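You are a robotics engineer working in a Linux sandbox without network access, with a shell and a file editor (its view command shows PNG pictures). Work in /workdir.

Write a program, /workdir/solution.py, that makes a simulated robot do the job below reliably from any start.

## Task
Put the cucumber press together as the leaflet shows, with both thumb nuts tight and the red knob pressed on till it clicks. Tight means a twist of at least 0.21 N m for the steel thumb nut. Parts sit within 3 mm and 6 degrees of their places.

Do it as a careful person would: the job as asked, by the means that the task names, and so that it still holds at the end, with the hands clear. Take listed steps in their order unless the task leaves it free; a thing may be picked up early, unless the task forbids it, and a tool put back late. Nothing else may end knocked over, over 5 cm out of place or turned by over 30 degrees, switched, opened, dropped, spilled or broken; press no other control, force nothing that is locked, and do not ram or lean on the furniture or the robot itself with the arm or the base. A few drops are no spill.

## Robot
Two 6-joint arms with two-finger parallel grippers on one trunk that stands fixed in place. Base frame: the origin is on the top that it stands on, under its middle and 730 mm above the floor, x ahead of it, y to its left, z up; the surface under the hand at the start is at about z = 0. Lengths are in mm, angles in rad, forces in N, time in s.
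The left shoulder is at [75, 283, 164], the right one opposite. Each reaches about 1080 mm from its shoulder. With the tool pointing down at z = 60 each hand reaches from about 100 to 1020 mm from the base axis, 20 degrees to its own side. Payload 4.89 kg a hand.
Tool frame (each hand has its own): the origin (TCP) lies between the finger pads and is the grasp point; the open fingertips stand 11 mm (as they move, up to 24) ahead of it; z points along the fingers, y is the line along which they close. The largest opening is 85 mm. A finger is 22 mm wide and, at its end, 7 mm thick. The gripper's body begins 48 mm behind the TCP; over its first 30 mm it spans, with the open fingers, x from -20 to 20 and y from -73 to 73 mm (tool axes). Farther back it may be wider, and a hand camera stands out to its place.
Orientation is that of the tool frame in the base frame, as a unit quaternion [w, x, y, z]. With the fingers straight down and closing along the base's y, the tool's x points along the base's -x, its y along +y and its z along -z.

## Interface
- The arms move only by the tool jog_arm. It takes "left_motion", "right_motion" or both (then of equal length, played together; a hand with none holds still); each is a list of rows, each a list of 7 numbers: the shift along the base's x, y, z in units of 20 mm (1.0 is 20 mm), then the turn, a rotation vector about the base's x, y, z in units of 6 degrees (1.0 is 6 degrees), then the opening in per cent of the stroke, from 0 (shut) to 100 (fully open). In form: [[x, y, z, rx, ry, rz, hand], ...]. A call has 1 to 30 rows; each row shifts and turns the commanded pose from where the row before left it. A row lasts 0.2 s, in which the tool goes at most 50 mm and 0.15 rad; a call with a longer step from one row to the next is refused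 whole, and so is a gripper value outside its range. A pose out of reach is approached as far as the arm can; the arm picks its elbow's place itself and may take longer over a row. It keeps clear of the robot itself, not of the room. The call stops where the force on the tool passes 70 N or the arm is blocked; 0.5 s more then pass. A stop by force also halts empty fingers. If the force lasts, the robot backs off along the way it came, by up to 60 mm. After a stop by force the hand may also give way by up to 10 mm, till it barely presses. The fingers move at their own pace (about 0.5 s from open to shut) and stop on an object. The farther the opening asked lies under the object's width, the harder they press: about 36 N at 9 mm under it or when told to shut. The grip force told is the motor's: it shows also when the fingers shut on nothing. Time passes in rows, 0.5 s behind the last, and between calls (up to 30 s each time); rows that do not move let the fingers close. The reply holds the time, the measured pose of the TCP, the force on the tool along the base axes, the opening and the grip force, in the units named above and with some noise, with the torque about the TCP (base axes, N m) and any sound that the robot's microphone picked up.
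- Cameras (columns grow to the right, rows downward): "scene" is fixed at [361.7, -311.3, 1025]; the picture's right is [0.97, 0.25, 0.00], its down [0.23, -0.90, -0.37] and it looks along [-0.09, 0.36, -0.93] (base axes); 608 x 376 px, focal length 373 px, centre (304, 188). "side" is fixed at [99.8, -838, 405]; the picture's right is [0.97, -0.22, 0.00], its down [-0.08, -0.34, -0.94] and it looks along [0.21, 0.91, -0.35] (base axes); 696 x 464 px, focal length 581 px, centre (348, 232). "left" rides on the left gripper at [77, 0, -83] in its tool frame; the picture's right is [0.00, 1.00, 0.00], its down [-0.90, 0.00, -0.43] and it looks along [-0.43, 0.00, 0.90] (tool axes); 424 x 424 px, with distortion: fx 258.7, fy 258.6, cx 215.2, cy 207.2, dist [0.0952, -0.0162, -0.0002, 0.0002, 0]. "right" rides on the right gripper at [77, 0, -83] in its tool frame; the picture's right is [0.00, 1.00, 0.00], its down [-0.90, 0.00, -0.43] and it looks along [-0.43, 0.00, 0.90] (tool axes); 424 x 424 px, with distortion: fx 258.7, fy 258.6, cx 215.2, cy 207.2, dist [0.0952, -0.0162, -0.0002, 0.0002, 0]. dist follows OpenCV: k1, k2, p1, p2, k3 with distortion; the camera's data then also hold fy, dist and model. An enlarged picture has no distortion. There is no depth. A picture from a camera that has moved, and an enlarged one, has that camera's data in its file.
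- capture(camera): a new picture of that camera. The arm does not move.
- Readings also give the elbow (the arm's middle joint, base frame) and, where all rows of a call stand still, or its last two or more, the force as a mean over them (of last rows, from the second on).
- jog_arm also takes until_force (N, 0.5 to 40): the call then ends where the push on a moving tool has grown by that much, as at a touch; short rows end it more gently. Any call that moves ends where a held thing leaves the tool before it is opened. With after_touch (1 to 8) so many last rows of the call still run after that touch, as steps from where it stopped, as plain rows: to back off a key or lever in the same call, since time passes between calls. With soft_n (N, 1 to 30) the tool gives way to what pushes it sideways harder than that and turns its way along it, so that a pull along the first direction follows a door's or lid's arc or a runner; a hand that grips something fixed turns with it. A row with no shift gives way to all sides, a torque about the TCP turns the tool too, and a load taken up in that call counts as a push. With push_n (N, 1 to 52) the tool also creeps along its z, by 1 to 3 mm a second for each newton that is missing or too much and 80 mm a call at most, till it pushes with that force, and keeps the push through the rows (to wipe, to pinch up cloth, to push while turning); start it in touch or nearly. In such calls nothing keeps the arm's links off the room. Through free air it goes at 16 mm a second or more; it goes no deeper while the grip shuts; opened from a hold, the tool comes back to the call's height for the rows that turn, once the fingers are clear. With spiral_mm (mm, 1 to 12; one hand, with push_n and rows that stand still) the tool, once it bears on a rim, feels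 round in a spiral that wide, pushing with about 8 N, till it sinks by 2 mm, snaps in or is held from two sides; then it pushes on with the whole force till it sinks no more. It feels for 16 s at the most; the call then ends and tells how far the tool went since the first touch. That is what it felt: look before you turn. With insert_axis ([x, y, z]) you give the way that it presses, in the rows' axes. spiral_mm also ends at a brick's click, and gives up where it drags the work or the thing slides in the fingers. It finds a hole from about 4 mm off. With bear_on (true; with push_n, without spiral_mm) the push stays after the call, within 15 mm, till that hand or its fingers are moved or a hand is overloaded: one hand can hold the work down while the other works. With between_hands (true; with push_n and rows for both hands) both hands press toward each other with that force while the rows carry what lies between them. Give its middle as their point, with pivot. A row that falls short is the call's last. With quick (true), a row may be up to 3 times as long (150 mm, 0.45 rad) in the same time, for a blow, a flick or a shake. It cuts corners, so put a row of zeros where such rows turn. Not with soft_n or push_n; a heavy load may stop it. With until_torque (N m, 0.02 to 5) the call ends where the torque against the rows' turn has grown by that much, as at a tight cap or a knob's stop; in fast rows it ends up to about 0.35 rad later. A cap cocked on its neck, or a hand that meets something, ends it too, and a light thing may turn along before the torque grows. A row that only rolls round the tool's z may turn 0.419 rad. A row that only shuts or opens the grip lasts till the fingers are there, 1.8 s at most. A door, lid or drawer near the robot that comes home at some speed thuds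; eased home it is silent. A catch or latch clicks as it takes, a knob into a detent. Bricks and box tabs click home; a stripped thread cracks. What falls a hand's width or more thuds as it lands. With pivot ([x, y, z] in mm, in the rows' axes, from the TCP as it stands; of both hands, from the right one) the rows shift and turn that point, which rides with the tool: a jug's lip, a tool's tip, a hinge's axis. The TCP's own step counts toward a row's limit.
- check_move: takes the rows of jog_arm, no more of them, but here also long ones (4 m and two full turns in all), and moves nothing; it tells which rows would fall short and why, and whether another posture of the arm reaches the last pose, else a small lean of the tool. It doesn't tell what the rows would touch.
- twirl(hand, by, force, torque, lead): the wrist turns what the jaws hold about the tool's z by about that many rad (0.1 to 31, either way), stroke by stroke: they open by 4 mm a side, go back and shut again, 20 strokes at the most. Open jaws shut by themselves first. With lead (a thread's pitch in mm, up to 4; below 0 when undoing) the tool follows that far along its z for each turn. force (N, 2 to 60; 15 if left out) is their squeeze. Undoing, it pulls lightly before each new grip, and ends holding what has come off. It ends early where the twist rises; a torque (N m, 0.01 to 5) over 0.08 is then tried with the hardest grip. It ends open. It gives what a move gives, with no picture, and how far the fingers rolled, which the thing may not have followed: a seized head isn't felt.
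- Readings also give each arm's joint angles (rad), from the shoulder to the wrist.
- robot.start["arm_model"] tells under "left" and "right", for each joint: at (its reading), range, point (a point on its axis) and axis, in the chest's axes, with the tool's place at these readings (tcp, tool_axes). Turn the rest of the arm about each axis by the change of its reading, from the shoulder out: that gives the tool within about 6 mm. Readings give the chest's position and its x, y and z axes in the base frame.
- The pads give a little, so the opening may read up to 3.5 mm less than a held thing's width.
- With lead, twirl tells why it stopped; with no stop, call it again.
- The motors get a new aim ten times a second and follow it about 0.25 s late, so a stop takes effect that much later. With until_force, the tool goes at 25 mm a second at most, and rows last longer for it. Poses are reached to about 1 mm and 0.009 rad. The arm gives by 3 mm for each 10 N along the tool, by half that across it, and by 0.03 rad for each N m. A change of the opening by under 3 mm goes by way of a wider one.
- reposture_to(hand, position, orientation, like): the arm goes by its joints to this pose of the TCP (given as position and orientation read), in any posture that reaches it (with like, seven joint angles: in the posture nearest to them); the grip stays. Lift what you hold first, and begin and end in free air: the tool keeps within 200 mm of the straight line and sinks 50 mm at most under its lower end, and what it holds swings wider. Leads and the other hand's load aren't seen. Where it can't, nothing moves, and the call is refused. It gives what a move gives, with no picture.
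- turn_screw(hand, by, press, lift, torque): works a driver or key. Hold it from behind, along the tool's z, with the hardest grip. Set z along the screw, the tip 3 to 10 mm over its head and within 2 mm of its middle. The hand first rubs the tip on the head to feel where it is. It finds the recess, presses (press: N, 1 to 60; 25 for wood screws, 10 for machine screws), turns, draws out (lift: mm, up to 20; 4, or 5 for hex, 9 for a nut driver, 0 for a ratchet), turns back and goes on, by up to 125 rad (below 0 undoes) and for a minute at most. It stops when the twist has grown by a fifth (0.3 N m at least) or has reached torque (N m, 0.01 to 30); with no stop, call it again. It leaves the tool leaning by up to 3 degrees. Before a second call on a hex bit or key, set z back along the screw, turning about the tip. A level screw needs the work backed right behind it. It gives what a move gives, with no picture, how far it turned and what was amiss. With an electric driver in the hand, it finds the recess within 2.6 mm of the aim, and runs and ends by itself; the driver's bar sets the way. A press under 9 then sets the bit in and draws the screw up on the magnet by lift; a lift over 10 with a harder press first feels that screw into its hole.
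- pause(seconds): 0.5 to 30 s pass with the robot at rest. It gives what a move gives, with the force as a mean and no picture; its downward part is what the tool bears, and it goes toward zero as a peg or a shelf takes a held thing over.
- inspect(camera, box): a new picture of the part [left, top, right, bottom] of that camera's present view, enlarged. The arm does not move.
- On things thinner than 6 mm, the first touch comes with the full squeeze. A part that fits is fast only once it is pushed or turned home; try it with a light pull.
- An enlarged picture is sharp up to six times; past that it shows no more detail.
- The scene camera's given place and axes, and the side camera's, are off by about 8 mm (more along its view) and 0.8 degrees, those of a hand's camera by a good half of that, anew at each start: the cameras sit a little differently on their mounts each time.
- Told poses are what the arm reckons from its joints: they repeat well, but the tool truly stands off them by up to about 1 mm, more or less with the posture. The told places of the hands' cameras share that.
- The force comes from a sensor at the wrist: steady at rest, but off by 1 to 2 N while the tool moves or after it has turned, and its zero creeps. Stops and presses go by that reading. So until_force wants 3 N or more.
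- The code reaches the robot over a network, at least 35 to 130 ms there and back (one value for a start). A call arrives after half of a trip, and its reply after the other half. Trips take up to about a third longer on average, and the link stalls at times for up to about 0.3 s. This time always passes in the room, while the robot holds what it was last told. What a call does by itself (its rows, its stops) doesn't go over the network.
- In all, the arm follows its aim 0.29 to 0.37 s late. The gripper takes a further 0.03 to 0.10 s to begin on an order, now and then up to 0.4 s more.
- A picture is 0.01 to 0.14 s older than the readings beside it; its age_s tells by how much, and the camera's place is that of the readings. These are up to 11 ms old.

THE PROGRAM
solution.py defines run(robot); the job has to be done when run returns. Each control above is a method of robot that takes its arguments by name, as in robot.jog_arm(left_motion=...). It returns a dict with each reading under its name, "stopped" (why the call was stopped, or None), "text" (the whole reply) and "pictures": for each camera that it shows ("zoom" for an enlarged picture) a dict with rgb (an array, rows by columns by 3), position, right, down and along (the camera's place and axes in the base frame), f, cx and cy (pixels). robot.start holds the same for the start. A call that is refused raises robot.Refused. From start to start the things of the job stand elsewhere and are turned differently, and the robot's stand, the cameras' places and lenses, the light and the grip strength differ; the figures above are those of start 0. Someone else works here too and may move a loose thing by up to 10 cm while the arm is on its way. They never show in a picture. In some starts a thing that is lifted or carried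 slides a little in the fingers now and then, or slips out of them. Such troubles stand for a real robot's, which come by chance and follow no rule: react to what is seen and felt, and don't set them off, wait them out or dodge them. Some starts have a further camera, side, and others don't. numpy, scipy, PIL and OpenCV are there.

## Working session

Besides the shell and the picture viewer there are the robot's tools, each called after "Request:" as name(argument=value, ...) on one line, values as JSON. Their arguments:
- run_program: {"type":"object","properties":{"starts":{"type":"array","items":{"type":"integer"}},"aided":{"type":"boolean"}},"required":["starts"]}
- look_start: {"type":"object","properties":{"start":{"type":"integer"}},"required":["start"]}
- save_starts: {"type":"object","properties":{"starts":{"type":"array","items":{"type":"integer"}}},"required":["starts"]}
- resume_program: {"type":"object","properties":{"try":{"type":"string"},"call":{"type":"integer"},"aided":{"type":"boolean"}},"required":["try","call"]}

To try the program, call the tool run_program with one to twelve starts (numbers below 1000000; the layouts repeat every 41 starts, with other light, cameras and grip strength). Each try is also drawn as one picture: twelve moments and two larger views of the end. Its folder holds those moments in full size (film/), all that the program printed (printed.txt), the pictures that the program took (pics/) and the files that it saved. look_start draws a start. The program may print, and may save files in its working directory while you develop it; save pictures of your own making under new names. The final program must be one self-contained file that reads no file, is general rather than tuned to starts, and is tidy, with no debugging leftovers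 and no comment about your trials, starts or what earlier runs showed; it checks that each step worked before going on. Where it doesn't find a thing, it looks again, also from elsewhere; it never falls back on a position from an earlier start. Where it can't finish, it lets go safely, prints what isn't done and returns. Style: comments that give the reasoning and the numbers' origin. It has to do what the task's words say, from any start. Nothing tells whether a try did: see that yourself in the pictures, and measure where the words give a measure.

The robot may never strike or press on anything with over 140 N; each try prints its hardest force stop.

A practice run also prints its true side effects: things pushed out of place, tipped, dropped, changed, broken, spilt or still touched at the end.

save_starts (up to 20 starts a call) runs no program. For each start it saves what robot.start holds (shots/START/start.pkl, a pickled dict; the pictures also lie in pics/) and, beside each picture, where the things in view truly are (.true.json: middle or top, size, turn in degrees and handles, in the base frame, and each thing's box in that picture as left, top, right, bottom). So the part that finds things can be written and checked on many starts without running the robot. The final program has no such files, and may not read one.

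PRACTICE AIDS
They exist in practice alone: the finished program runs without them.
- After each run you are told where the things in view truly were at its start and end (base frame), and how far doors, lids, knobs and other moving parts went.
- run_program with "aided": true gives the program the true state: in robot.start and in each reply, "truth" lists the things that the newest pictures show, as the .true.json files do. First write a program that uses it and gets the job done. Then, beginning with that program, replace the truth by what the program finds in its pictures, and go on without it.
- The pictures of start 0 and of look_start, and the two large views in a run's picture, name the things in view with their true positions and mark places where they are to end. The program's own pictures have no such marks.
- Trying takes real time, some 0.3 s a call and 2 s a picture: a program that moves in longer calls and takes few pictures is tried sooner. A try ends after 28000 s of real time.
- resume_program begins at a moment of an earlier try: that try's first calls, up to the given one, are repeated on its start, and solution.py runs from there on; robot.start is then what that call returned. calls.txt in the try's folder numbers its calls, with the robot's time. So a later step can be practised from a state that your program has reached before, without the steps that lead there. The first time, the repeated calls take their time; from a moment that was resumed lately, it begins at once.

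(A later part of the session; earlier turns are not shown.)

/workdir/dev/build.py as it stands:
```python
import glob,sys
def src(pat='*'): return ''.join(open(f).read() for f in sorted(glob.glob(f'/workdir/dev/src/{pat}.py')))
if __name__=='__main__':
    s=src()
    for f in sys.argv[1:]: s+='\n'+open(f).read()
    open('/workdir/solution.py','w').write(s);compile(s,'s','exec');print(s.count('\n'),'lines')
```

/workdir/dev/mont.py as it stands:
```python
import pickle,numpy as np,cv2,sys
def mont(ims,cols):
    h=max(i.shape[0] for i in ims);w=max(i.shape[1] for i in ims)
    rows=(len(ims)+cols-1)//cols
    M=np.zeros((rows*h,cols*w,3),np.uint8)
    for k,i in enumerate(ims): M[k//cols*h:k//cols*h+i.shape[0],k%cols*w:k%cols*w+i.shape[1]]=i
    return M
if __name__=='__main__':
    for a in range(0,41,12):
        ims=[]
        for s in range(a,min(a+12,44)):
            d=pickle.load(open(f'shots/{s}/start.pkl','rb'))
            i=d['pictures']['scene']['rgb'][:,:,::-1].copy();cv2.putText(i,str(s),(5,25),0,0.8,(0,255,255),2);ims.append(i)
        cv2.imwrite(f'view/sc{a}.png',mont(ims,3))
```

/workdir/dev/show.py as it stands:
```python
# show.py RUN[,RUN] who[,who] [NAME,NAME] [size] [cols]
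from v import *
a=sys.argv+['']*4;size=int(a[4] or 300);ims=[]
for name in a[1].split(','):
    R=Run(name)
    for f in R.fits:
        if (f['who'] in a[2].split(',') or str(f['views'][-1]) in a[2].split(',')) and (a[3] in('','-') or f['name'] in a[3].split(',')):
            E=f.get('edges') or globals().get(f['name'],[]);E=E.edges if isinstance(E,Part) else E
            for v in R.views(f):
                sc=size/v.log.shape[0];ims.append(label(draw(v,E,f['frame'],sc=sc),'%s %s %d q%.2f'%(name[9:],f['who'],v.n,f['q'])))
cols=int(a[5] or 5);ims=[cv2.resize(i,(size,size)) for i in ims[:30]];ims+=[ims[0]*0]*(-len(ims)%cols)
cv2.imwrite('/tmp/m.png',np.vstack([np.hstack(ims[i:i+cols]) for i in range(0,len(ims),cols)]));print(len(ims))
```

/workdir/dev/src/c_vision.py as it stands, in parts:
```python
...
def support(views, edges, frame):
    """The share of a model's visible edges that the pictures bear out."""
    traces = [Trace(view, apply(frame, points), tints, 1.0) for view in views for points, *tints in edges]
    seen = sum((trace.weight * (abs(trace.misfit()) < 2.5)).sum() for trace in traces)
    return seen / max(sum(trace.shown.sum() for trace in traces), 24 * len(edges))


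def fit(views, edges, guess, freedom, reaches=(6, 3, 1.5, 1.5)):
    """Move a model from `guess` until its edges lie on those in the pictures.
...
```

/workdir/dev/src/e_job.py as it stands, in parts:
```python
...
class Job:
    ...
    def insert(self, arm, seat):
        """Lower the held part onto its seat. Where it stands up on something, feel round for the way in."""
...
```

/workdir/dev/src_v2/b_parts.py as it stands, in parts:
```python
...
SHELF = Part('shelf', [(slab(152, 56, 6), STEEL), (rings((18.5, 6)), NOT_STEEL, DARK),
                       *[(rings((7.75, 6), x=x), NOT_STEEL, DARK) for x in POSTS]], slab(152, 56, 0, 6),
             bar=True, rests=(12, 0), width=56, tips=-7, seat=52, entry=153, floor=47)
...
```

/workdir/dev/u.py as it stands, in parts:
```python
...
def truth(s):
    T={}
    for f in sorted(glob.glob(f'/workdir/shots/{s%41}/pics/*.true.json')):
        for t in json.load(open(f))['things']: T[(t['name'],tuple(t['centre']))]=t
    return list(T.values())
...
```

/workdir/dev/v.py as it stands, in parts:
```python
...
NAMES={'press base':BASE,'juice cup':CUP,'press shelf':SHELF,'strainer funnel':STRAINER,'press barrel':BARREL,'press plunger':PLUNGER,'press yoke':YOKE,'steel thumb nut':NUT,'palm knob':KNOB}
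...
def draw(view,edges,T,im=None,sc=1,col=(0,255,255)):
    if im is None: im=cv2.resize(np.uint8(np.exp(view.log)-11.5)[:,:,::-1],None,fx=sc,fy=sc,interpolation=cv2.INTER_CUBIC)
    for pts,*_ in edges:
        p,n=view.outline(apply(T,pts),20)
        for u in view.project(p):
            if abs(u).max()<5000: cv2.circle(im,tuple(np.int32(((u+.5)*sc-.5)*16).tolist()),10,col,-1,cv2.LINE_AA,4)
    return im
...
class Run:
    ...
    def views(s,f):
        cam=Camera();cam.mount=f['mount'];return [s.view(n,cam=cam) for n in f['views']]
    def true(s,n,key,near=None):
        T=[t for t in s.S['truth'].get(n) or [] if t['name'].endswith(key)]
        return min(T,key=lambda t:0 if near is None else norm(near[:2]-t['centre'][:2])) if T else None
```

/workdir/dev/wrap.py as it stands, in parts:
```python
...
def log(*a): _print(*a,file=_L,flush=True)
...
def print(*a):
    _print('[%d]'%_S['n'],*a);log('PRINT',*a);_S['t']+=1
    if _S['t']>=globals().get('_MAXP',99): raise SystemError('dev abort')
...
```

Request:
run_program(starts=[12,13,14,15,16,17,18,19,20,21,22,23], aided=true)

```text
start 12: the program ran to its end; ended at 1081 s after 848 calls; force stops 0; side effects: none; picture: runs/021_start12/film.png
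truly, at the start (base frame, mm): press base middle [347.0, 3.0, 76.0], turned 8.0 degrees; juice cup middle [210.0, 299.0, 13.0], turned 37.0 degrees; press shelf middle [318.0, 437.0, 15.0], turned -4.0 degrees; strainer funnel middle [394.0, 211.0, 16.0], turned 3.0 degrees; press barrel middle [89.0, -167.0, 30.0], turned 117.0 degrees; press plunger middle [-2.0, 135.0, 47.0], turned 13.0 degrees; press yoke middle [324.0, 520.0, 17.0], turned -4.0 degrees; steel thumb nut middle [140.0, -56.0, 8.0], turned -178.0 degrees; steel thumb nut middle [304.0, -105.0, 8.0], turned -74.0 degrees; palm knob middle [314.0, 247.0, 13.0], turned -135.0 degrees; cucumber press leaflet middle [572.0, 143.0, 133.0], turned -91.0 degrees; bar rest middle [321.0, 475.0, 6.0], turned -4.0 degrees
truly, at the end (base frame, mm): press base middle [345.0, 4.0, 76.0], turned 7.0 degrees; juice cup middle [345.0, 4.0, 25.0], turned 23.0 degrees; press shelf middle [345.0, 4.0, 55.0], turned 7.0 degrees; strainer funnel middle [346.0, 3.0, 58.0], turned 19.0 degrees; press barrel middle [346.0, 3.0, 98.0], turned 144.0 degrees; press plunger middle [346.0, 4.0, 121.0], turned -130.0 degrees; press yoke middle [346.0, 4.0, 134.0], turned 7.0 degrees; steel thumb nut middle [405.0, 11.0, 147.0], turned 44.0 degrees; steel thumb nut middle [286.0, -4.0, 147.0], turned -120.0 degrees; palm knob middle [346.0, 4.0, 171.0], turned 152.0 degrees; cucumber press leaflet middle [572.0, 143.0, 133.0], turned -91.0 degrees; cell cap middle [340.0, -315.0, 13.0], turned -90.0 degrees; round cell middle [270.0, -315.0, 25.0], turned -90.0 degrees; strainer rest middle [315.0, 320.0, 9.0], turned -90.0 degrees; cell cap middle [415.0, -315.0, 13.0], turned -90.0 degrees; round cell middle [205.0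, -315.0, 25.0], turned -90.0 degrees
truly, parts that move: window sash turns from 0 (shut) to 80 (open) degrees: 0 at the start, 0 to 0 on the way, 0 at the end
[123] Setback: the shelf was not found within reach.
[294] Setback: the plunger has been moved.
[423] Setback: the plunger does not go home.
END

start 13: the program ran to its end; ended at 1217 s after 930 calls; force stops 0; side effects: cp knob is still touched; picture: runs/021_start13/film.png
truly, at the start (base frame, mm): press base middle [160.0, -58.0, 76.0], turned -140.0 degrees; juice cup middle [340.0, -37.0, 13.0], turned -26.0 degrees; press shelf middle [338.0, 181.0, 15.0], turned 13.0 degrees; strainer funnel middle [403.0, 64.0, 16.0], turned 99.0 degrees; press barrel middle [400.0, -329.0, 30.0], turned -59.0 degrees; press plunger middle [297.0, -202.0, 47.0], turned -2.0 degrees; press yoke middle [320.0, 263.0, 17.0], turned 13.0 degrees; steel thumb nut middle [241.0, -261.0, 8.0], turned -169.0 degrees; steel thumb nut middle [166.0, -197.0, 8.0], turned 171.0 degrees; palm knob middle [238.0, -391.0, 13.0], turned 161.0 degrees; cucumber press leaflet middle [566.0, -52.0, 133.0], turned -89.0 degrees; bar rest middle [330.0, 219.0, 6.0], turned 13.0 degrees; cell cap middle [415.0, -565.0, 13.0], turned -90.0 degrees; strainer rest middle [315.0, 70.0, 9.0], turned -90.0 degrees; cell cap middle [340.0, -565.0, 13.0], turned -90.0 degrees; gear cover middle [330.0, -655.0, 17.0], turned -180.0 degrees
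truly, at the end (base frame, mm): press base middle [159.0, -58.0, 76.0], turned -141.0 degrees; juice cup middle [159.0, -58.0, 25.0], turned -2.0 degrees; press shelf middle [159.0, -59.0, 55.0], turned 39.0 degrees; strainer funnel middle [158.0, -59.0, 58.0], turned 144.0 degrees; press barrel middle [158.0, -59.0, 98.0], turned -69.0 degrees; press plunger middle [159.0, -58.0, 121.0], turned 1.0 degrees; press yoke middle [159.0, -58.0, 134.0], turned 39.0 degrees; steel thumb nut middle [113.0, -96.0, 147.0], turned 161.0 degrees; steel thumb nut middle [206.0, -20.0, 147.0], turned 88.0 degrees; palm knob middle [160.0, -60.0, 191.0], turned 145.0 degrees; strainer rest middle [315.0, 70.0, 9.0], turned -90.0 degrees; bar rest middle [330.0, 219.0, 6.0], turned 13.0 degrees; cucumber press leaflet middle [566.0, -52.0, 133.0], turned -89.0 degrees
[436] Setback: the thumb nut slipped out of the hand.
[482] Setback: the thumb nut slipped out of the hand.
[655] Setback: the knob slipped out of the hand.
[791] Setback: the knob does not go home.
[930] Setback: the knob does not go home.
abort

start 14: the program ran to its end; ended at 348 s after 223 calls; force stops 0; side effects: none; picture: runs/021_start14/film.png
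truly, at the start (base frame, mm): press base middle [158.0, -34.0, 76.0], turned 18.0 degrees; juice cup middle [171.0, 101.0, 13.0], turned 88.0 degrees; press shelf middle [365.0, 237.0, 15.0], turned 12.0 degrees; strainer funnel middle [351.0, 3.0, 16.0], turned -6.0 degrees; press barrel middle [275.0, -342.0, 30.0], turned -85.0 degrees; press plunger middle [432.0, -359.0, 47.0], turned -112.0 degrees; press yoke middle [349.0, 318.0, 17.0], turned 12.0 degrees; steel thumb nut middle [383.0, -120.0, 8.0], turned -30.0 degrees; steel thumb nut middle [311.0, -230.0, 8.0], turned -171.0 degrees; palm knob middle [243.0, -177.0, 13.0], turned 38.0 degrees; bar rest middle [358.0, 274.0, 6.0], turned 12.0 degrees; cucumber press leaflet middle [557.0, -75.0, 133.0], turned -91.0 degrees; strainer rest middle [315.0, 120.0, 9.0], turned -90.0 degrees; cell cap middle [415.0, -515.0, 13.0], turned -90.0 degrees
truly, at the end (base frame, mm): press base middle [158.0, -34.0, 76.0], turned 18.0 degrees; juice cup middle [157.0, -35.0, 25.0], turned -170.0 degrees; press shelf middle [365.0, 237.0, 15.0], turned 12.0 degrees; strainer funnel middle [351.0, 3.0, 16.0], turned -6.0 degrees; press barrel middle [275.0, -342.0, 30.0], turned -85.0 degrees; press plunger middle [432.0, -359.0, 47.0], turned -112.0 degrees; press yoke middle [349.0, 318.0, 17.0], turned 12.0 degrees; steel thumb nut middle [383.0, -120.0, 8.0], turned -30.0 degrees; steel thumb nut middle [311.0, -230.0, 8.0], turned -171.0 degrees; palm knob middle [243.0, -177.0, 13.0], turned 38.0 degrees; bar rest middle [358.0, 274.0, 6.0], turned 12.0 degrees; strainer rest middle [315.0, 120.0, 9.0], turned -90.0 degrees; cucumber press leaflet middle [557.0, -75.0, 133.0], turned -91.0 degrees
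[115] Setback: the shelf was not found within reach.
[142] Setback: the shelf was not found within reach.
[169] Setback: the shelf was not found within reach.
[196] Setback: the shelf was not found within reach.
[223] Setback: the shelf was not found within reach.
abort

start 15: the program ran to its end; ended at 815 s after 626 calls; force stops 0; side effects: none; picture: runs/021_start15/film.png
truly, at the start (base frame, mm): press base middle [184.0, -184.0, 76.0], turned -173.0 degrees; juice cup middle [239.0, 124.0, 13.0], turned -104.0 degrees; press shelf middle [384.0, 293.0, 15.0], turned 10.0 degrees; strainer funnel middle [153.0, -5.0, 16.0], turned 16.0 degrees; press barrel middle [440.0, -172.0, 30.0], turned -120.0 degrees; press plunger middle [297.0, 25.0, 47.0], turned 97.0 degrees; press yoke middle [370.0, 374.0, 17.0], turned 10.0 degrees; steel thumb nut middle [199.0, -361.0, 8.0], turned -56.0 degrees; steel thumb nut middle [333.0, -255.0, 8.0], turned 168.0 degrees; palm knob middle [329.0, -176.0, 13.0], turned -174.0 degrees; cucumber press leaflet middle [614.0, 0.0, 133.0], turned -90.0 degrees; strainer rest middle [365.0, 170.0, 9.0], turned -90.0 degrees; bar rest middle [378.0, 330.0, 6.0], turned 10.0 degrees; cell cap middle [465.0, -465.0, 13.0], turned -90.0 degrees; cell cap middle [390.0, -465.0, 13.0], turned -90.0 degrees
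truly, at the end (base frame, mm): press base middle [184.0, -184.0, 76.0], turned -173.0 degrees; juice cup middle [185.0, -184.0, 25.0], turned -118.0 degrees; press shelf middle [184.0, -185.0, 55.0], turned -173.0 degrees; strainer funnel middle [184.0, -185.0, 58.0], turned 35.0 degrees; press barrel middle [184.0, -185.0, 98.0], turned -102.0 degrees; press plunger middle [184.0, -185.0, 121.0], turned 128.0 degrees; press yoke middle [184.0, -184.0, 134.0], turned 6.0 degrees; steel thumb nut middle [125.0, -191.0, 147.0], turned -168.0 degrees; steel thumb nut middle [244.0, -177.0, 147.0], turned 62.0 degrees; palm knob middle [184.0, -185.0, 170.0], turned 82.0 degrees; round cell middle [255.0, -465.0, 25.0], turned -90.0 degrees; round cell middle [320.0, -465.0, 25.0], turned -90.0 degrees; cell cap middle [390.0, -465.0, 13.0], turned -90.0 degrees
END

start 16: the program ran to its end; ended at 329 s after 224 calls; force stops 0; side effects: none; picture: runs/021_start16/film.png
truly, at the start (base frame, mm): press base middle [253.0, 30.0, 76.0], turned -154.0 degrees; juice cup middle [281.0, 168.0, 13.0], turned -70.0 degrees; press shelf middle [358.0, 288.0, 15.0], turned -32.0 degrees; strainer funnel middle [413.0, 51.0, 18.0], turned -57.0 degrees; press barrel middle [253.0, -114.0, 30.0], turned -156.0 degrees; press plunger middle [344.0, -187.0, 47.0], turned 154.0 degrees; press yoke middle [402.0, 358.0, 17.0], turned -32.0 degrees; steel thumb nut middle [197.0, -276.0, 8.0], turned 20.0 degrees; steel thumb nut middle [188.0, -330.0, 8.0], turned -62.0 degrees; palm knob middle [290.0, -309.0, 13.0], turned 30.0 degrees; cucumber press leaflet middle [592.0, 43.0, 133.0], turned -91.0 degrees; strainer rest middle [413.0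, 51.0, 9.0], turned -57.0 degrees; bar rest middle [378.0, 320.0, 6.0], turned -32.0 degrees
truly, at the end (base frame, mm): press base middle [253.0, 30.0, 76.0], turned -154.0 degrees; juice cup middle [253.0, 29.0, 25.0], turned -139.0 degrees; press shelf middle [358.0, 288.0, 15.0], turned -32.0 degrees; strainer funnel middle [413.0, 51.0, 18.0], turned -57.0 degrees; press barrel middle [253.0, -114.0, 30.0], turned -156.0 degrees; press plunger middle [344.0, -187.0, 47.0], turned 154.0 degrees; press yoke middle [402.0, 358.0, 17.0], turned -32.0 degrees; steel thumb nut middle [197.0, -276.0, 8.0], turned 20.0 degrees; steel thumb nut middle [188.0, -330.0, 8.0], turned -62.0 degrees; palm knob middle [290.0, -309.0, 13.0], turned 30.0 degrees; bar rest middle [378.0, 320.0, 6.0], turned -32.0 degrees; strainer rest middle [413.0, 51.0, 9.0], turned -57.0 degrees
[116] Setback: the shelf was not found within reach.
[143] Setback: the shelf was not found within reach.
[170] Setback: the shelf was not found within reach.
[197] Setback: the shelf was not found within reach.
[224] Setback: the shelf was not found within reach.
abort

start 17: the program ran to its end; ended at 334 s after 225 calls; force stops 0; side effects: none; picture: runs/021_start17/film.png
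truly, at the start (base frame, mm): press base middle [319.0, -45.0, 76.0], turned -80.0 degrees; juice cup middle [126.0, -128.0, 13.0], turned 6.0 degrees; press shelf middle [311.0, 278.0, 15.0], turned -14.0 degrees; strainer funnel middle [253.0, 172.0, 16.0], turned -105.0 degrees; press barrel middle [162.0, -29.0, 30.0], turned -104.0 degrees; press plunger middle [279.0, -268.0, 47.0], turned 105.0 degrees; press yoke middle [331.0, 359.0, 17.0], turned -14.0 degrees; steel thumb nut middle [449.0, -16.0, 8.0], turned -112.0 degrees; steel thumb nut middle [433.0, -358.0, 8.0], turned 123.0 degrees; palm knob middle [304.0, -353.0, 13.0], turned -33.0 degrees; cucumber press leaflet middle [605.0, 1.0, 133.0], turned -89.0 degrees; cell cap middle [465.0, -465.0, 13.0], turned -90.0 degrees; cell cap middle [390.0, -465.0, 13.0], turned -90.0 degrees; round cell middle [320.0, -465.0, 25.0], turned -90.0 degrees; bar rest middle [320.0, 315.0, 6.0], turned -14.0 degrees
truly, at the end (base frame, mm): press base middle [319.0, -45.0, 76.0], turned -80.0 degrees; juice cup middle [319.0, -45.0, 25.0], turned 6.0 degrees; press shelf middle [311.0, 278.0, 15.0], turned -14.0 degrees; strainer funnel middle [253.0, 172.0, 16.0], turned -105.0 degrees; press barrel middle [162.0, -29.0, 30.0], turned -104.0 degrees; press plunger middle [279.0, -268.0, 47.0], turned 105.0 degrees; press yoke middle [331.0, 359.0, 17.0], turned -14.0 degrees; steel thumb nut middle [449.0, -16.0, 8.0], turned -112.0 degrees; steel thumb nut middle [433.0, -358.0, 8.0], turned 123.0 degrees; palm knob middle [304.0, -353.0, 13.0], turned -33.0 degrees; bar rest middle [320.0, 315.0, 6.0], turned -14.0 degrees; strainer rest middle [365.0, 170.0, 9.0], turned -90.0 degrees
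[119] Setback: the shelf was not found within reach.
[145] Setback: the shelf was not found within reach.
[172] Setback: the shelf was not found within reach.
[198] Setback: the shelf was not found within reach.
[225] Setback: the shelf was not found within reach.
abort

start 18: the program ran to its end; ended at 351 s after 323 calls; force stops 0; side effects: none; picture: runs/021_start18/film.png
truly, at the start (base frame, mm): press base middle [254.0, -112.0, 76.0], turned -165.0 degrees; juice cup middle [114.0, 16.0, 13.0], turned 114.0 degrees; press shelf middle [135.0, 149.0, 15.0], turned -15.0 degrees; strainer funnel middle [342.0, 18.0, 16.0], turned 169.0 degrees; press barrel middle [77.0, -181.0, 30.0], turned 52.0 degrees; press plunger middle [200.0, -335.0, 47.0], turned 67.0 degrees; press yoke middle [157.0, 229.0, 17.0], turned -15.0 degrees; steel thumb nut middle [278.0, -367.0, 8.0], turned 12.0 degrees; steel thumb nut middle [219.0, -440.0, 8.0], turned 102.0 degrees; palm knob middle [338.0, -251.0, 13.0], turned -105.0 degrees; cucumber press leaflet middle [500.0, -128.0, 133.0], turned -89.0 degrees; strainer rest middle [265.0, 70.0, 9.0], turned -90.0 degrees; cell cap middle [365.0, -565.0, 13.0], turned -90.0 degrees; cell cap middle [290.0, -565.0, 13.0], turned -90.0 degrees; round cell middle [220.0, -565.0, 25.0], turned -90.0 degrees; gear cover middle [280.0, -655.0, 17.0], turned -180.0 degrees
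truly, at the end (base frame, mm): press base middle [254.0, -112.0, 76.0], turned -165.0 degrees; juice cup middle [254.0, -111.0, 25.0], turned 124.0 degrees; press shelf middle [135.0, 149.0, 15.0], turned -15.0 degrees; strainer funnel middle [342.0, 18.0, 16.0], turned 169.0 degrees; press barrel middle [77.0, -181.0, 30.0], turned 52.0 degrees; press plunger middle [200.0, -335.0, 47.0], turned 67.0 degrees; press yoke middle [157.0, 229.0, 17.0], turned -15.0 degrees; steel thumb nut middle [278.0, -367.0, 8.0], turned 12.0 degrees; steel thumb nut middle [219.0, -440.0, 8.0], turned 102.0 degrees; palm knob middle [338.0, -251.0, 13.0], turned -105.0 degrees; strainer rest middle [265.0, 70.0, 9.0], turned -90.0 degrees; bar rest middle [145.0, 186.0, 6.0], turned -15.0 degrees; cucumber press leaflet middle [500.0, -128.0, 133.0], turned -89.0 degrees
[219] Setback: the shelf was not found within reach.
[245] Setback: the shelf was not found within reach.
[271] Setback: the shelf was not found within reach.
[297] Setback: the shelf was not found within reach.
[323] Setback: the shelf was not found within reach.
abort

start 19: the program ran to its end; ended at 1527 s after 1327 calls; force stops 0; side effects: none; picture: runs/021_start19/film.png
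truly, at the start (base frame, mm): press base middle [174.0, -73.0, 76.0], turned -15.0 degrees; juice cup middle [213.0, 80.0, 13.0], turned -43.0 degrees; press shelf middle [295.0, 188.0, 15.0], turned 7.0 degrees; strainer funnel middle [295.0, -266.0, 16.0], turned -159.0 degrees; press barrel middle [166.0, -246.0, 30.0], turned 131.0 degrees; press plunger middle [357.0, -373.0, 47.0], turned 141.0 degrees; press yoke middle [285.0, 270.0, 17.0], turned 7.0 degrees; steel thumb nut middle [214.0, -412.0, 8.0], turned -6.0 degrees; steel thumb nut middle [262.0, -502.0, 8.0], turned 99.0 degrees; palm knob middle [337.0, -158.0, 13.0], turned 62.0 degrees; cucumber press leaflet middle [554.0, -112.0, 133.0], turned -89.0 degrees; strainer rest middle [315.0, 70.0, 9.0], turned -90.0 degrees
truly, at the end (base frame, mm): press base middle [175.0, -72.0, 76.0], turned -15.0 degrees; juice cup middle [175.0, -73.0, 25.0], turned -62.0 degrees; press shelf middle [175.0, -72.0, 55.0], turned 165.0 degrees; strainer funnel middle [176.0, -71.0, 58.0], turned -118.0 degrees; press barrel middle [176.0, -71.0, 98.0], turned 135.0 degrees; press plunger middle [176.0, -71.0, 121.0], turned 76.0 degrees; press yoke middle [175.0, -72.0, 134.0], turned -15.0 degrees; steel thumb nut middle [233.0, -88.0, 147.0], turned -140.0 degrees; steel thumb nut middle [117.0, -56.0, 147.0], turned -130.0 degrees; palm knob middle [337.0, -158.0, 13.0], turned 62.0 degrees; strainer rest middle [315.0, 70.0, 9.0], turned -90.0 degrees; bar rest middle [291.0, 225.0, 6.0], turned 7.0 degrees; cucumber press leaflet middle [554.0, -112.0, 133.0], turned -89.0 degrees
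[375] Setback: the yoke does not go home.
[599] Setback: the thumb nut has to be set down for a better grip.
[602] Setback: the thumb nut slipped out of the hand.
[642] Setback: the thumb nut slipped out of the hand.
[1327] Setback: the thumb nut does not get tight.
abort

start 20: the program ran to its end; ended at 430 s after 319 calls; force stops 0; side effects: none; picture: runs/021_start20/film.png
truly, at the start (base frame, mm): press base middle [140.0, 25.0, 76.0], turned 86.0 degrees; juice cup middle [145.0, 185.0, 13.0], turned -47.0 degrees; press shelf middle [302.0, 212.0, 15.0], turned 13.0 degrees; strainer funnel middle [391.0, -89.0, 16.0], turned 6.0 degrees; press barrel middle [229.0, -218.0, 30.0], turned 170.0 degrees; press plunger middle [118.0, -306.0, 47.0], turned -47.0 degrees; press yoke middle [283.0, 293.0, 17.0], turned 13.0 degrees; steel thumb nut middle [440.0, -420.0, 8.0], turned 172.0 degrees; steel thumb nut middle [321.0, -316.0, 8.0], turned 116.0 degrees; palm knob middle [268.0, -33.0, 13.0], turned 46.0 degrees; cucumber press leaflet middle [567.0, 5.0, 133.0], turned -92.0 degrees; bar rest middle [293.0, 249.0, 6.0], turned 13.0 degrees; strainer rest middle [315.0, 120.0, 9.0], turned -90.0 degrees; cell cap middle [415.0, -515.0, 13.0], turned -90.0 degrees
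truly, at the end (base frame, mm): press base middle [140.0, 25.0, 76.0], turned 86.0 degrees; juice cup middle [140.0, 26.0, 25.0], turned -46.0 degrees; press shelf middle [140.0, 26.0, 55.0], turned -94.0 degrees; strainer funnel middle [351.0, -142.0, 17.0], turned 0.0 degrees; press barrel middle [229.0, -218.0, 30.0], turned 170.0 degrees; press plunger middle [119.0, -307.0, 47.0], turned -48.0 degrees; press yoke middle [283.0, 293.0, 17.0], turned 13.0 degrees; steel thumb nut middle [440.0, -420.0, 8.0], turned 172.0 degrees; steel thumb nut middle [321.0, -316.0, 8.0], turned 116.0 degrees; palm knob middle [268.0, -33.0, 13.0], turned 46.0 degrees; round cell middle [205.0, -515.0, 25.0], turned -90.0 degrees; round cell middle [270.0, -515.0, 25.0], turned -90.0 degrees; cell cap middle [340.0, -515.0, 13.0], turned -90.0 degrees; gear cover middle [330.0, -605.0, 17.0], turned -180.0 degrees; cell cap middle [415.0, -515.0, 13.0], turned -90.0 degrees; cover rest middle [330.0, -605.0, 6.0], turned 0.0 degrees
[157] Setback: the strainer has been moved.
[196] Setback: the strainer was not found within reach.
[237] Setback: the strainer was not found within reach.
[278] Setback: the strainer was not found within reach.
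[319] Setback: the strainer was not found within reach.
abort

start 21: the program ran to its end; ended at 832 s after 631 calls; force stops 0; side effects: none; picture: runs/021_start21/film.png
truly, at the start (base frame, mm): press base middle [295.0, -123.0, 76.0], turned -95.0 degrees; juice cup middle [451.0, 54.0, 13.0], turned 101.0 degrees; press shelf middle [349.0, 203.0, 15.0], turned 18.0 degrees; strainer funnel middle [430.0, -64.0, 16.0], turned 153.0 degrees; press barrel middle [257.0, -339.0, 30.0], turned 170.0 degrees; press plunger middle [467.0, -166.0, 47.0], turned 88.0 degrees; press yoke middle [324.0, 282.0, 17.0], turned 18.0 degrees; steel thumb nut middle [367.0, -319.0, 8.0], turned -86.0 degrees; steel thumb nut middle [227.0, -454.0, 8.0], turned -102.0 degrees; palm knob middle [152.0, -74.0, 13.0], turned -143.0 degrees; cucumber press leaflet middle [614.0, -100.0, 133.0], turned -90.0 degrees; cell cap middle [465.0, -565.0, 13.0], turned -90.0 degrees; strainer rest middle [365.0, 70.0, 9.0], turned -90.0 degrees; cell cap middle [390.0, -565.0, 13.0], turned -90.0 degrees; round cell middle [320.0, -565.0, 25.0], turned -90.0 degrees; round cell middle [255.0, -565.0, 25.0], turned -90.0 degrees
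truly, at the end (base frame, mm): press base middle [294.0, -123.0, 76.0], turned -96.0 degrees; juice cup middle [294.0, -122.0, 25.0], turned 116.0 degrees; press shelf middle [294.0, -122.0, 55.0], turned 84.0 degrees; strainer funnel middle [294.0, -122.0, 58.0], turned 153.0 degrees; press barrel middle [295.0, -121.0, 98.0], turned 114.0 degrees; press plunger middle [295.0, -122.0, 121.0], turned 118.0 degrees; press yoke middle [294.0, -122.0, 134.0], turned 84.0 degrees; steel thumb nut middle [300.0, -63.0, 147.0], turned 156.0 degrees; steel thumb nut middle [288.0, -183.0, 147.0], turned 137.0 degrees; palm knob middle [295.0, -122.0, 170.0], turned 126.0 degrees; strainer rest middle [365.0, 70.0, 9.0], turned -90.0 degrees; cucumber press leaflet middle [614.0, -100.0, 133.0], turned -90.0 degrees
[296] Setback: the thumb nut has been moved.
END

start 22: the program ran to its end; ended at 394 s after 336 calls; force stops 0; side effects: none; picture: runs/021_start22/film.png
truly, at the start (base frame, mm): press base middle [322.0, 74.0, 76.0], turned -138.0 degrees; juice cup middle [343.0, 422.0, 13.0], turned 88.0 degrees; press shelf middle [197.0, 304.0, 15.0], turned -2.0 degrees; strainer funnel middle [137.0, 55.0, 16.0], turned -85.0 degrees; press barrel middle [119.0, 193.0, 30.0], turned -54.0 degrees; press plunger middle [336.0, -148.0, 47.0], turned 62.0 degrees; press yoke middle [200.0, 387.0, 17.0], turned -2.0 degrees; steel thumb nut middle [312.0, -60.0, 8.0], turned -162.0 degrees; steel thumb nut middle [185.0, -35.0, 8.0], turned 148.0 degrees; palm knob middle [450.0, -259.0, 13.0], turned 46.0 degrees; cucumber press leaflet middle [544.0, 24.0, 133.0], turned -88.0 degrees; strainer rest middle [315.0, 220.0, 9.0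], turned -90.0 degrees; window handle middle [-6.0, 729.0, 647.0], turned to 0.0 degrees (shut 0.0, open 90.0); bar rest middle [199.0, 342.0, 6.0], turned -2.0 degrees
truly, at the end (base frame, mm): press base middle [322.0, 74.0, 76.0], turned -138.0 degrees; juice cup middle [322.0, 74.0, 25.0], turned 15.0 degrees; press shelf middle [197.0, 304.0, 15.0], turned -2.0 degrees; strainer funnel middle [137.0, 55.0, 16.0], turned -85.0 degrees; press barrel middle [119.0, 193.0, 30.0], turned -54.0 degrees; press plunger middle [336.0, -148.0, 47.0], turned 62.0 degrees; press yoke middle [200.0, 387.0, 17.0], turned -2.0 degrees; steel thumb nut middle [312.0, -60.0, 8.0], turned -162.0 degrees; palm knob middle [450.0, -259.0, 13.0], turned 46.0 degrees; gear cover middle [330.0, -505.0, 17.0], turned -180.0 degrees; cell cap middle [415.0, -415.0, 13.0], turned -90.0 degrees; cell cap middle [340.0, -415.0, 13.0], turned -90.0 degrees; cover rest middle [330.0, -505.0, 6.0], turned 0.0 degrees; round cell middle [270.0, -415.0, 25.0], turned -90.0 degrees; round cell middle [205.0, -415.0, 25.0], turned -90.0 degrees; skewer drive leaflet middle [564.0, -780.0, 133.0], turned -90.0 degrees
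truly, parts that move: window handle turns from 0 (shut) to 90 (open) degrees: 0 at the start, 0 to 0 on the way, 0 at the end; window sash turns from 0 (shut) to 80 (open) degrees: 0 at the start, 0 to 0 on the way, 0 at the end; second left window handle turns from 0 (shut) to 90 (open) degrees: 0 at the start, 0 to 0 on the way, 0 at the end
[224] Setback: the shelf was not found within reach.
[250] Setback: the shelf was not found within reach.
[277] Setback: the shelf was not found within reach.
[304] Setback: the shelf was not found within reach.
[336] Setback: the shelf was not found within reach.
abort

start 23: the program ran to its end; ended at 832 s after 589 calls; force stops 0; side effects: none; picture: runs/021_start23/film.png
truly, at the start (base frame, mm): press base middle [138.0, -109.0, 76.0], turned 92.0 degrees; juice cup middle [98.0, 64.0, 13.0], turned 179.0 degrees; press shelf middle [255.0, 166.0, 15.0], turned -14.0 degrees; strainer funnel middle [269.0, 11.0, 18.0], turned -74.0 degrees; press barrel middle [292.0, -300.0, 30.0], turned -178.0 degrees; press plunger middle [263.0, -114.0, 47.0], turned -140.0 degrees; press yoke middle [276.0, 246.0, 17.0], turned -14.0 degrees; steel thumb nut middle [390.0, -198.0, 8.0], turned 101.0 degrees; steel thumb nut middle [352.0, -149.0, 8.0], turned -1.0 degrees; palm knob middle [230.0, -381.0, 13.0], turned 79.0 degrees; cucumber press leaflet middle [536.0, -65.0, 133.0], turned -89.0 degrees; cell cap middle [415.0, -565.0, 13.0], turned -90.0 degrees; bar rest middle [265.0, 203.0, 6.0], turned -14.0 degrees; cell cap middle [340.0, -565.0, 13.0], turned -90.0 degrees
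truly, at the end (base frame, mm): press base middle [136.0, -109.0, 76.0], turned 91.0 degrees; juice cup middle [136.0, -109.0, 25.0], turned -131.0 degrees; press shelf middle [137.0, -109.0, 55.0], turned -89.0 degrees; strainer funnel middle [136.0, -109.0, 58.0], turned -113.0 degrees; press barrel middle [136.0, -109.0, 98.0], turned -167.0 degrees; press plunger middle [136.0, -108.0, 121.0], turned 91.0 degrees; press yoke middle [136.0, -108.0, 134.0], turned 91.0 degrees; steel thumb nut middle [135.0, -49.0, 147.0], turned 51.0 degrees; steel thumb nut middle [137.0, -169.0, 147.0], turned -59.0 degrees; palm knob middle [136.0, -108.0, 170.0], turned -134.0 degrees; strainer rest middle [269.0, 11.0, 9.0], turned -74.0 degrees; bar rest middle [265.0, 203.0, 6.0], turned -14.0 degrees; cucumber press leaflet middle [536.0, -65.0, 133.0], turned -89.0 degrees
END
```

```bash
cd /workdir; dev/L 021_start14 108 116 260; dev/L 021_start17 110 120 260|tail -5;  dev/L 021_start20 150 197 200 | grep -v "travel<" | tail -14
```

```text
109 149s r travel<look_over<seated n7 [199.4,30.8,224.7] F [0.5,-0.2,-0.1] M [0.04,0.08,0.0] w 85.0 0.0 
 FIT seated CUP [107,110] q1.00 [158.5 -35. 13.1] d [-0. -0.6 1.1] [-0.1 0. 0. ] ERR [1.5 0.1 1.1] tilt 0/0.1
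 SEARCH shelf [11,12,15,16,19,20] [array([367.,236., 12.])] 8.7s
112 164s r travel<look_over<examine n25 [290.8,220.3,294.9] F [-2.1,0.4,2.3] M [-0.01,-0.35,0.05] w 85.0 0.1 
 FIT locate SHELF [113] q0.63 [367.4 237.3 12. ] d [0.4 0. 0. ] [ 0. 0. -0.2] ERR [2.4 0.3 0. ] tilt 0/0.0
 SEARCH shelf [114] [array([366.,238., 12.])] 1.5s
 FIT locate SHELF [115] q0.60 [367.4 237.3 12. ] d [ 0.4 -0. 0. ] [ 0. 0. -0.2] ERR [2.4 0.3 0. ] tilt 0/0.0
PRINT Setback: the shelf was not found within reach.
116 163s r travel<look_over<examine n16 [388.9,261.3,295.0] F [0.9,0.5,0.5] M [-0.04,0.15,0.01] w 85.3 0.1 
 FIT locate SHELF [117] q0.57 [312.4 278.4 12. ] d [-0.4 -0. 0. ] [ 0. 0. -0.2] ERR [1.4 0.4 0. ] tilt 0/0.0
 SEARCH shelf [118] [array([313.,278., 12.])] 1.3s
 FIT locate SHELF [119] q0.53 [312.4 278.5 12. ] d [-0.4 -0.1 0. ] [ 0. 0. -0.2] ERR [1.4 0.5 0. ] tilt 0/0.0
PRINT Setback: the shelf was not found within reach.
 FIT locate STRAINER [152] q1.00 [389.9 -88.8 0. ] d [0. 0. 0.] [0. 0. 0.] ERR [-1.1 0.2 0. ] tilt 0/0.0
 FIT pick STRAINER [157] q0.00 [389.9 -88.8 0. ] d [0. 0. 0.] [0. 0. 0.] ERR [38.9 53.2 -1. ] tilt 35/0.0
PRINT Setback: the strainer has been moved.
158 228s r move<withdraw<persist n10 [389.3,-88.6,295.1] F [0.1,0.2,-0.8] M [-0.03,0.05,0.05] w 74.5 0.0 hardest press of base,trunk or arm so far: 76 N stops so far: 2
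 FIT find_base BASE [173] q0.98 [138.6 25.8 0. ] d [0.2 0.1 0. ] [ 0. 0. -0.1] ERR [-1.4 0.8 0.5] tilt 0/0.0
 FIT seated STRAINER [176,179] q0.18 [140.7 23.8 47.2] d [-1.8 -2.2 5.2] [ 0.1 -0. -0. ] ERR [-210.3 165.8 46.2] tilt 35/0.1
 SEARCH strainer [161,162,165,166,169,170] [array([ 347.,-144., 0.]),array([ 127.,-300., 0.])] 1.0s
 FIT locate STRAINER [182] q0.48 [ 347.6 -145.1 0. ] d [-0.1 -0.2 0. ] [0. 0. 0.] ERR [-3.4 -3.1 -1. ] tilt 35/0.0
 SEARCH strainer [183] [array([ 348.,-145., 0.]),array([333.,290., 0.]),array([235.,267., 0.])] 0.2s
 FIT locate STRAINER [184] q0.48 [ 347.5 -145.2 0. ] d [-0. -0. 0.] [0. 0. 0.] ERR [-3.5 -3.2 -1. ] tilt 35/0.0
 FIT locate STRAINER [194] q0.50 [ 118.3 -306.4 0. ] d [-2.2 -1.4 0. ] [0. 0. 0.] ERR [-232.7 -164.4 -1. ] tilt 35/0.0
 SEARCH strainer [195] [array([ 118.,-306., 0.])] 0.2s
 FIT locate STRAINER [196] q0.50 [ 118.3 -306.4 -0. ] d [-0. 0. 0.] [0. 0. 0.] ERR [-232.7 -164.4 -1. ] tilt 35/0.0
PRINT Setback: the strainer was not found within reach.
```

```bash
cd /workdir; grep -H MOUNT runs/021_start*/log.txt | sed 's/runs.021_start//; s/.log.txt//' | cut -c1-140; grep -H -m1 "hardest press" runs/02[01]_start*/log.txt | cut -c1-420; cd dev;  python3 show.py 021_start14,021_start16,021_start17,021_start18,021_start22 113,114,117,217,222 SHELF 380 5
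```

```text
12:   MOUNT [-4.42  2.09 -5.07] [ 0.23  0.27 -0.01] miss [0.07 0.05 0.14 0.12 0.03 0.12 0.09 0.13]
12:   MOUNT [-4.45  0.35  0.25] [ 0.22 -0.01 -0.31] miss [0.07 0.09 0.09 0.03 0.07 0.12 0.04 0.04]
13:   MOUNT [-2.38 -0.09 -4.26] [-0.22 -0.09 -0.17] miss [0.24 0.29 0.13 0.2  0.15 0.12 0.18 0.11]
13:   MOUNT [-2.03 -0.43  5.83] [ 0.35 -0.17 -0.09] miss [0.1  0.07 0.02 0.1  0.04 0.1  0.02 0.16]
14:   MOUNT [ 0.21  3.45 -5.25] [-0.08  0.03  0.13] miss [0.49 0.38 0.54 0.1  0.27 0.59 0.66 0.28]
14:   MOUNT [-0.88 -1.53  0.28] [0.19 0.25 0.84] miss [0.23 0.23 0.1  0.15 0.24 0.2  0.33 0.19]
15:   MOUNT [ -1.98   1.7  -10.52] [-0.17  0.09 -0.04] miss [0.24 0.27 0.23 0.18 0.13 0.17 0.22 0.07]
15:   MOUNT [-4.75 -1.87 -5.12] [-0.17 -0.08  0.3 ] miss [0.28 0.17 0.13 0.07 0.2  0.16 0.34 0.12]
16:   MOUNT [  3.48  -2.73 -10.84] [ 0.41 -0.46 -0.42] miss [0.03 0.18 0.09 0.12 0.1  0.08 0.13 0.01]
16:   MOUNT [ 0.89  4.65 -3.21] [ 0.22 -0.1  -0.02] miss [0.29 0.19 0.08 0.23 0.09 0.11 0.18 0.36]
17:   MOUNT [ 2.2  -2.64 -5.72] [ 0.3   0.19 -0.26] miss [0.28 0.21 0.46 0.05 0.16 0.49 0.3  0.26]
17:   MOUNT [ 7.65  4.75 -7.36] [-0.33 -0.38 -0.44] miss [0.07 0.42 0.36 0.12 0.05 0.32 0.31 0.14]
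18:   MOUNT [-1.21  1.85  3.82] [ 0.26 -0.44  0.07] miss [0.07 0.04 0.14 0.12 0.11 0.17]
18:   MOUNT [-7.44 -2.6   1.06] [-0.46 -0.26  0.04] miss [0.11 0.13 0.09 0.1  0.07 0.13]
19:   MOUNT [3.05 1.02 1.79] [-0.07 -0.07  0.05] miss [0.04 0.24 0.24 0.12 0.13 0.09 0.17]
19:   MOUNT [-0.25  1.   -1.92] [ 0.54 -0.07  0.04] miss [0.1  0.17 0.12 0.03 0.13 0.05 0.2  0.2 ]
20:   MOUNT [ 2.41 -0.67 -8.02] [-0.65 -0.25  0.22] miss [0.23 0.24 0.08 0.1  0.24 0.2 ]
20:   MOUNT [-2.38 -0.9  -1.95] [-0.11  0.42  0.28] miss [0.28 0.33 0.29 0.31 0.17 0.08 0.01]
21:   MOUNT [ 4.77 -0.74  7.89] [-0.18  0.07  0.18] miss [0.26 0.25 0.09 0.08 0.09 0.26 0.25 0.06]
21:   MOUNT [-2.13 -1.54 -2.  ] [-0.11 -0.3   0.26] miss [0.45 0.29 0.07 0.32 0.12 0.2  0.2  0.13]
22:   MOUNT [0.77 2.62 1.73] [-0.1   0.41  0.04] miss [0.09 0.28 0.04 0.32 0.09 0.22 0.23]
22:   MOUNT [-22.7  -51.37 -19.07] [-6.06  2.21 -2.1 ] miss [ 8.31 95.06  0.5   0.67 21.45  7.5 ]
22:   MOUNT [-0.24  0.85  5.76] [ 0.48 -0.23  0.52] miss [0.13 0.44 0.16 0.73 0.61 0.16 0.27 0.3 ]
23:   MOUNT [2.37 0.8  6.35] [ 0.12  0.43 -0.07] miss [ 0.07  0.19  0.27  0.33  0.64 54.94  0.42  0.4 ]
23:   MOUNT [ 0.4   1.78 -8.45] [ 0.35  0.37 -0.15] miss [0.27 0.19 0.12 0.11 0.1  0.07 0.17 0.12]
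runs/021_start18/log.txt:104 100s jog_a l travel<look_over<calibrate<prepare n13 [276.6, 98.0, 295.5] F [2.5, 0.8, 2.6] M [-0.13, 0.39, -0.07] w 85.1 0.1 ey488 the left forearm leant on something, up to 59 N hardest press of base, trunk or arm so far: 59 N
runs/021_start20/log.txt:34 50s jog_a r travel<look_over<calibrate<prepare n14 [280.8, -304.0, 294.7] F [0.0, 0.1, -0.1] M [-0.01, -0.03, -0.04] w 85.1 0.1 ey430 the right upper arm leant on something, up to 62 N hardest press of base, trunk or arm so far: 59 N stops so far: 1 stopped in row 11 (right hand): the arm was blocked (upper arm on something outside); the commanded pose is now the measured one
10
```

View /tmp/m.png

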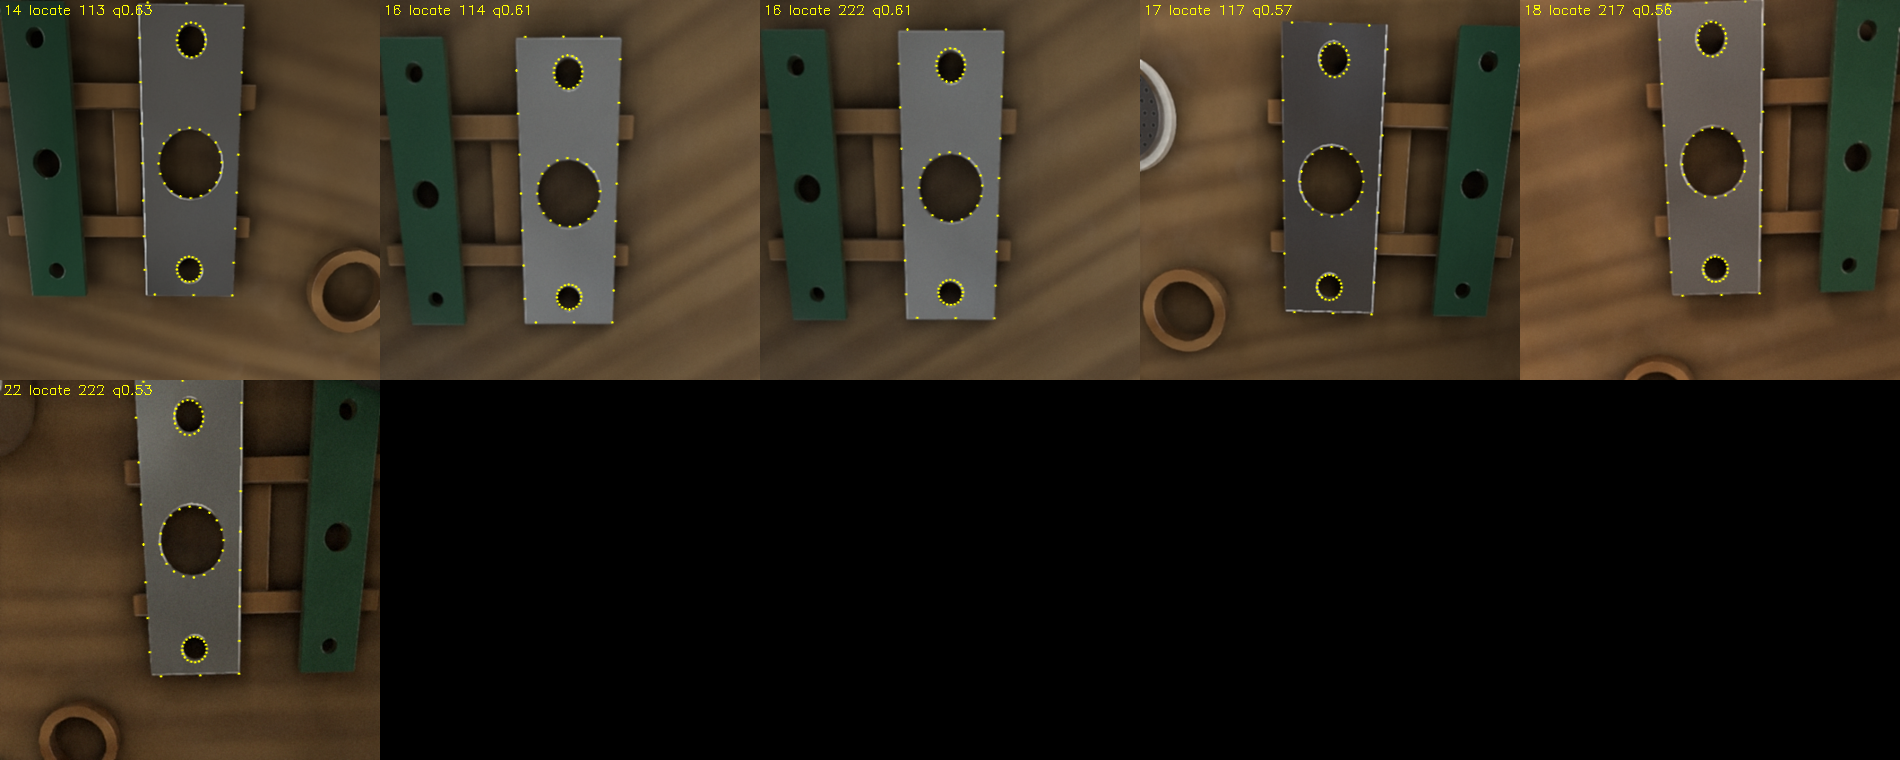

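```bash
cd /workdir/dev; cat > /tmp/a.py <<'E'
import sys;sys.path.insert(0,'/workdir/dev')
from v import *
np.set_printoptions(precision=2,suppress=True,linewidth=200)
ims=[]
for s,n in ((16,114),(22,222)):
    R=Run('021_start%d'%s)
    f=[f for f in R.fits if f['views'][-1]==n][0]
    v=R.views(f)[0];sc=800/v.log.shape[0]
    print(R.true(n,'shelf'),v.focal,v.log.shape,v.hand)
    fr,q=fit([v],SHELF.edges,f['frame'],(10,10,30,0,0,.2),(6,3,1.5,1.5));print(fr[:3,3],q,[support([v],[e],f['frame']) for e in SHELF.edges])
    ims.append(draw(v,f['edges'],f['frame'],sc=sc))
cv2.imwrite('/tmp/m.png',np.hstack(ims))
import collections
c=collections.defaultdict(collections.Counter)
for s in range(41):
    for t in truth(s): c[t['name']][tuple(t['size'])]+=1
for k in NAMES: print(k,dict(c[k]))
E
python3 /tmp/a.py; cd ..; dev/L 021_start20 20 50 330 | grep -v "SEARCH\|FIT"; dev/L 021_start18 100 106 330
```

```text
{'name': 'press shelf', 'centre': [358.0, 288.0, 15.0], 'size': [152.0, 56.0, 6.0], 'yaw': -32.0, 'tilt': 0, 'foot_top_z': [12.0, 18.0]} 641.5 (424, 424, 3) right
[358.13 288.45  12.32] 0.60546875 [np.float64(0.8125), np.float64(0.609375), np.float64(0.5), np.float64(0.5)]
{'name': 'press shelf', 'centre': [197.0, 304.0, 15.0], 'size': [152.0, 56.0, 6.0], 'yaw': -2.0, 'tilt': 0, 'foot_top_z': [12.0, 18.0]} 623.6 (424, 424, 3) right
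[196.99 303.86   5.02] 0.5662650602409639 [np.float64(0.5636363636363636), np.float64(0.5625), np.float64(0.53125), np.float64(0.46875)]
22 35s r travel<look_over<calibrate<prepare n24 [281.0,-273.5,399.9] F [-0.2,0.4,-0.3] M [-0.04,0.02,0.05] w 85.1 0.0 
25 38s r travel<look_over<calibrate<prepare n8 [280.3,-272.9,190.6] F [-0.2,0.0,0.2] M [0.01,0.01,0.07] w 85.1 0.1 
28 42s r travel<look_over<calibrate<prepare n13 [166.4,-44.8,294.7] F [0.2,0.2,-0.1] M [0.0,0.09,0.09] w 85.1 0.1 
31 47s r travel<look_over<calibrate<prepare n17 [179.8,-32.9,294.9] F [-0.2,0.0,-0.2] M [0.01,-0.06,-0.04] w 85.1 0.1 
34 50s r travel<look_over<calibrate<prepare n14 [280.8,-304.0,294.7] F [0.0,0.1,-0.1] M [-0.01,-0.03,-0.04] w 85.1 0.1 the right upper arm leant on something,up to 62 N hardest press of base,trunk or arm so far: 59 N stops so far: 1 11 the arm was blocked (upper arm on something outside); the commanded pose is now the measured o
36 52s r travel<look_over<calibrate<prepare n14 [282.8,-305.2,295.4] F [-0.2,0.0,0.0] M [0.0,-0.05,-0.05] w 85.1 0.0 the right upper arm leant on something,up to 77 N hardest press of base,trunk or arm so far: 76 N stops so far: 2 3 the arm was blocked (upper arm on something outside); the commanded pose is now the measured one
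38 56s r travel<look_over<calibrate<prepare n17 [201.9,-143.7,190.0] F [-0.5,-0.4,0.3] M [0.04,-0.17,-0.14] w 85.1 0.1 the right upper arm leant on something,up to 64 N hardest press of base,trunk or arm so far: 76 N stops so far: 2
41 59s r travel<look_over<calibrate<prepare n9 [202.5,-144.1,399.4] F [-0.4,-0.2,0.0] M [0.02,-0.15,-0.15] w 85.1 0.1 hardest press of base,trunk or arm so far: 76 N stops so far: 2
 MOUNT [ 2.41 -0.67 -8.02] [-0.65 -0.25 0.22] miss [0.23 0.24 0.08 0.1 0.24 0.2 ]
44 63s r travel<park<use<calibrate n12 [119.7,-129.9,692.9] F [-0.4,-0.1,0.0] M [0.01,-0.12,-0.08] w 85.1 0.0 hardest press of base,trunk or arm so far: 76 N stops so far: 2
46 69s l travel<look_over<calibrate<prepare n13 [178.9,24.5,399.3] F [-1.9,0.6,-2.3] M [-0.06,-0.3,0.01] w 85.1 0.0 hardest press of base,trunk or arm so far: 76 N stops so far: 2
49 72s l travel<look_over<calibrate<prepare n9 [141.4,24.0,190.5] F [-1.7,0.2,-2.7] M [0.03,-0.27,0.03] w 85.1 0.1 hardest press of base,trunk or arm so far: 76 N stops so far: 2
101 97s l travel<look_over<calibrate<prepare n9 [44.0,-19.2,190.4] F [2.1,1.1,3.4] M [-0.16,0.34,-0.04] w 85.1 0.1 
 FIT calibrate CUP [102] q1.00 [117.5 8.1 3.7] d [-0.5 0.1 3.7] [0. 0. 0.] ERR [ 3.5 -7.9 3.7] tilt 0/0.0
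 FIT calibrate CUP [102] q0.12 [73.1 35.4 1.3] d [-4.9 -0.6 1.3] [0. 0. 0.] ERR [-40.9 19.4 1.3] tilt 0/0.0
 FIT calibrate CUP [102] q0.03 [98.1 -6.8 0.1] d [0.1 1.2 0.1] [0. 0. 0.] ERR [-15.9 -22.8 0.1] tilt 0/0.0
104 100s l travel<look_over<calibrate<prepare n13 [276.6,98.0,295.5] F [2.5,0.8,2.6] M [-0.13,0.39,-0.07] w 85.1 0.1 the left forearm leant on something,up to 59 N hardest press of base,trunk or arm so far: 59 N
 FIT calibrate CUP [105] q1.00 [118.5 7.1 -0.9] d [ 0.5 -0.9 -0.9] [0. 0. 0.] ERR [ 4.5 -8.9 -0.9] tilt 0/0.0
 FIT calibrate CUP [105] q0.27 [108.2 0.9 6.9] d [2.2 4.9 6.9] [0. 0. 0.] ERR [ -5.8 -15.1 6.9] tilt 0/0.0
 FIT calibrate CUP [105] q0.01 [154.6 68.9 0. ] d [ 0.6 -3.1 0. ] [0. 0. 0.] ERR [40.6 52.9 0. ] tilt 0/0.0
 FIT calibrate CUP [105] q0.19 [-12. -13.5 0.3] d [ 2. -5.5 0.3] [0. 0. 0.] ERR [-126. -29.5 0.3] tilt 0/0.0Traceback (most recent call last):
  File "/tmp/a.py", line 16, in <module>
    for t in truth(s): c[t['name']][tuple(t['size'])]+=1
                                          ~^^^^^^^^
KeyError: 'size'
```

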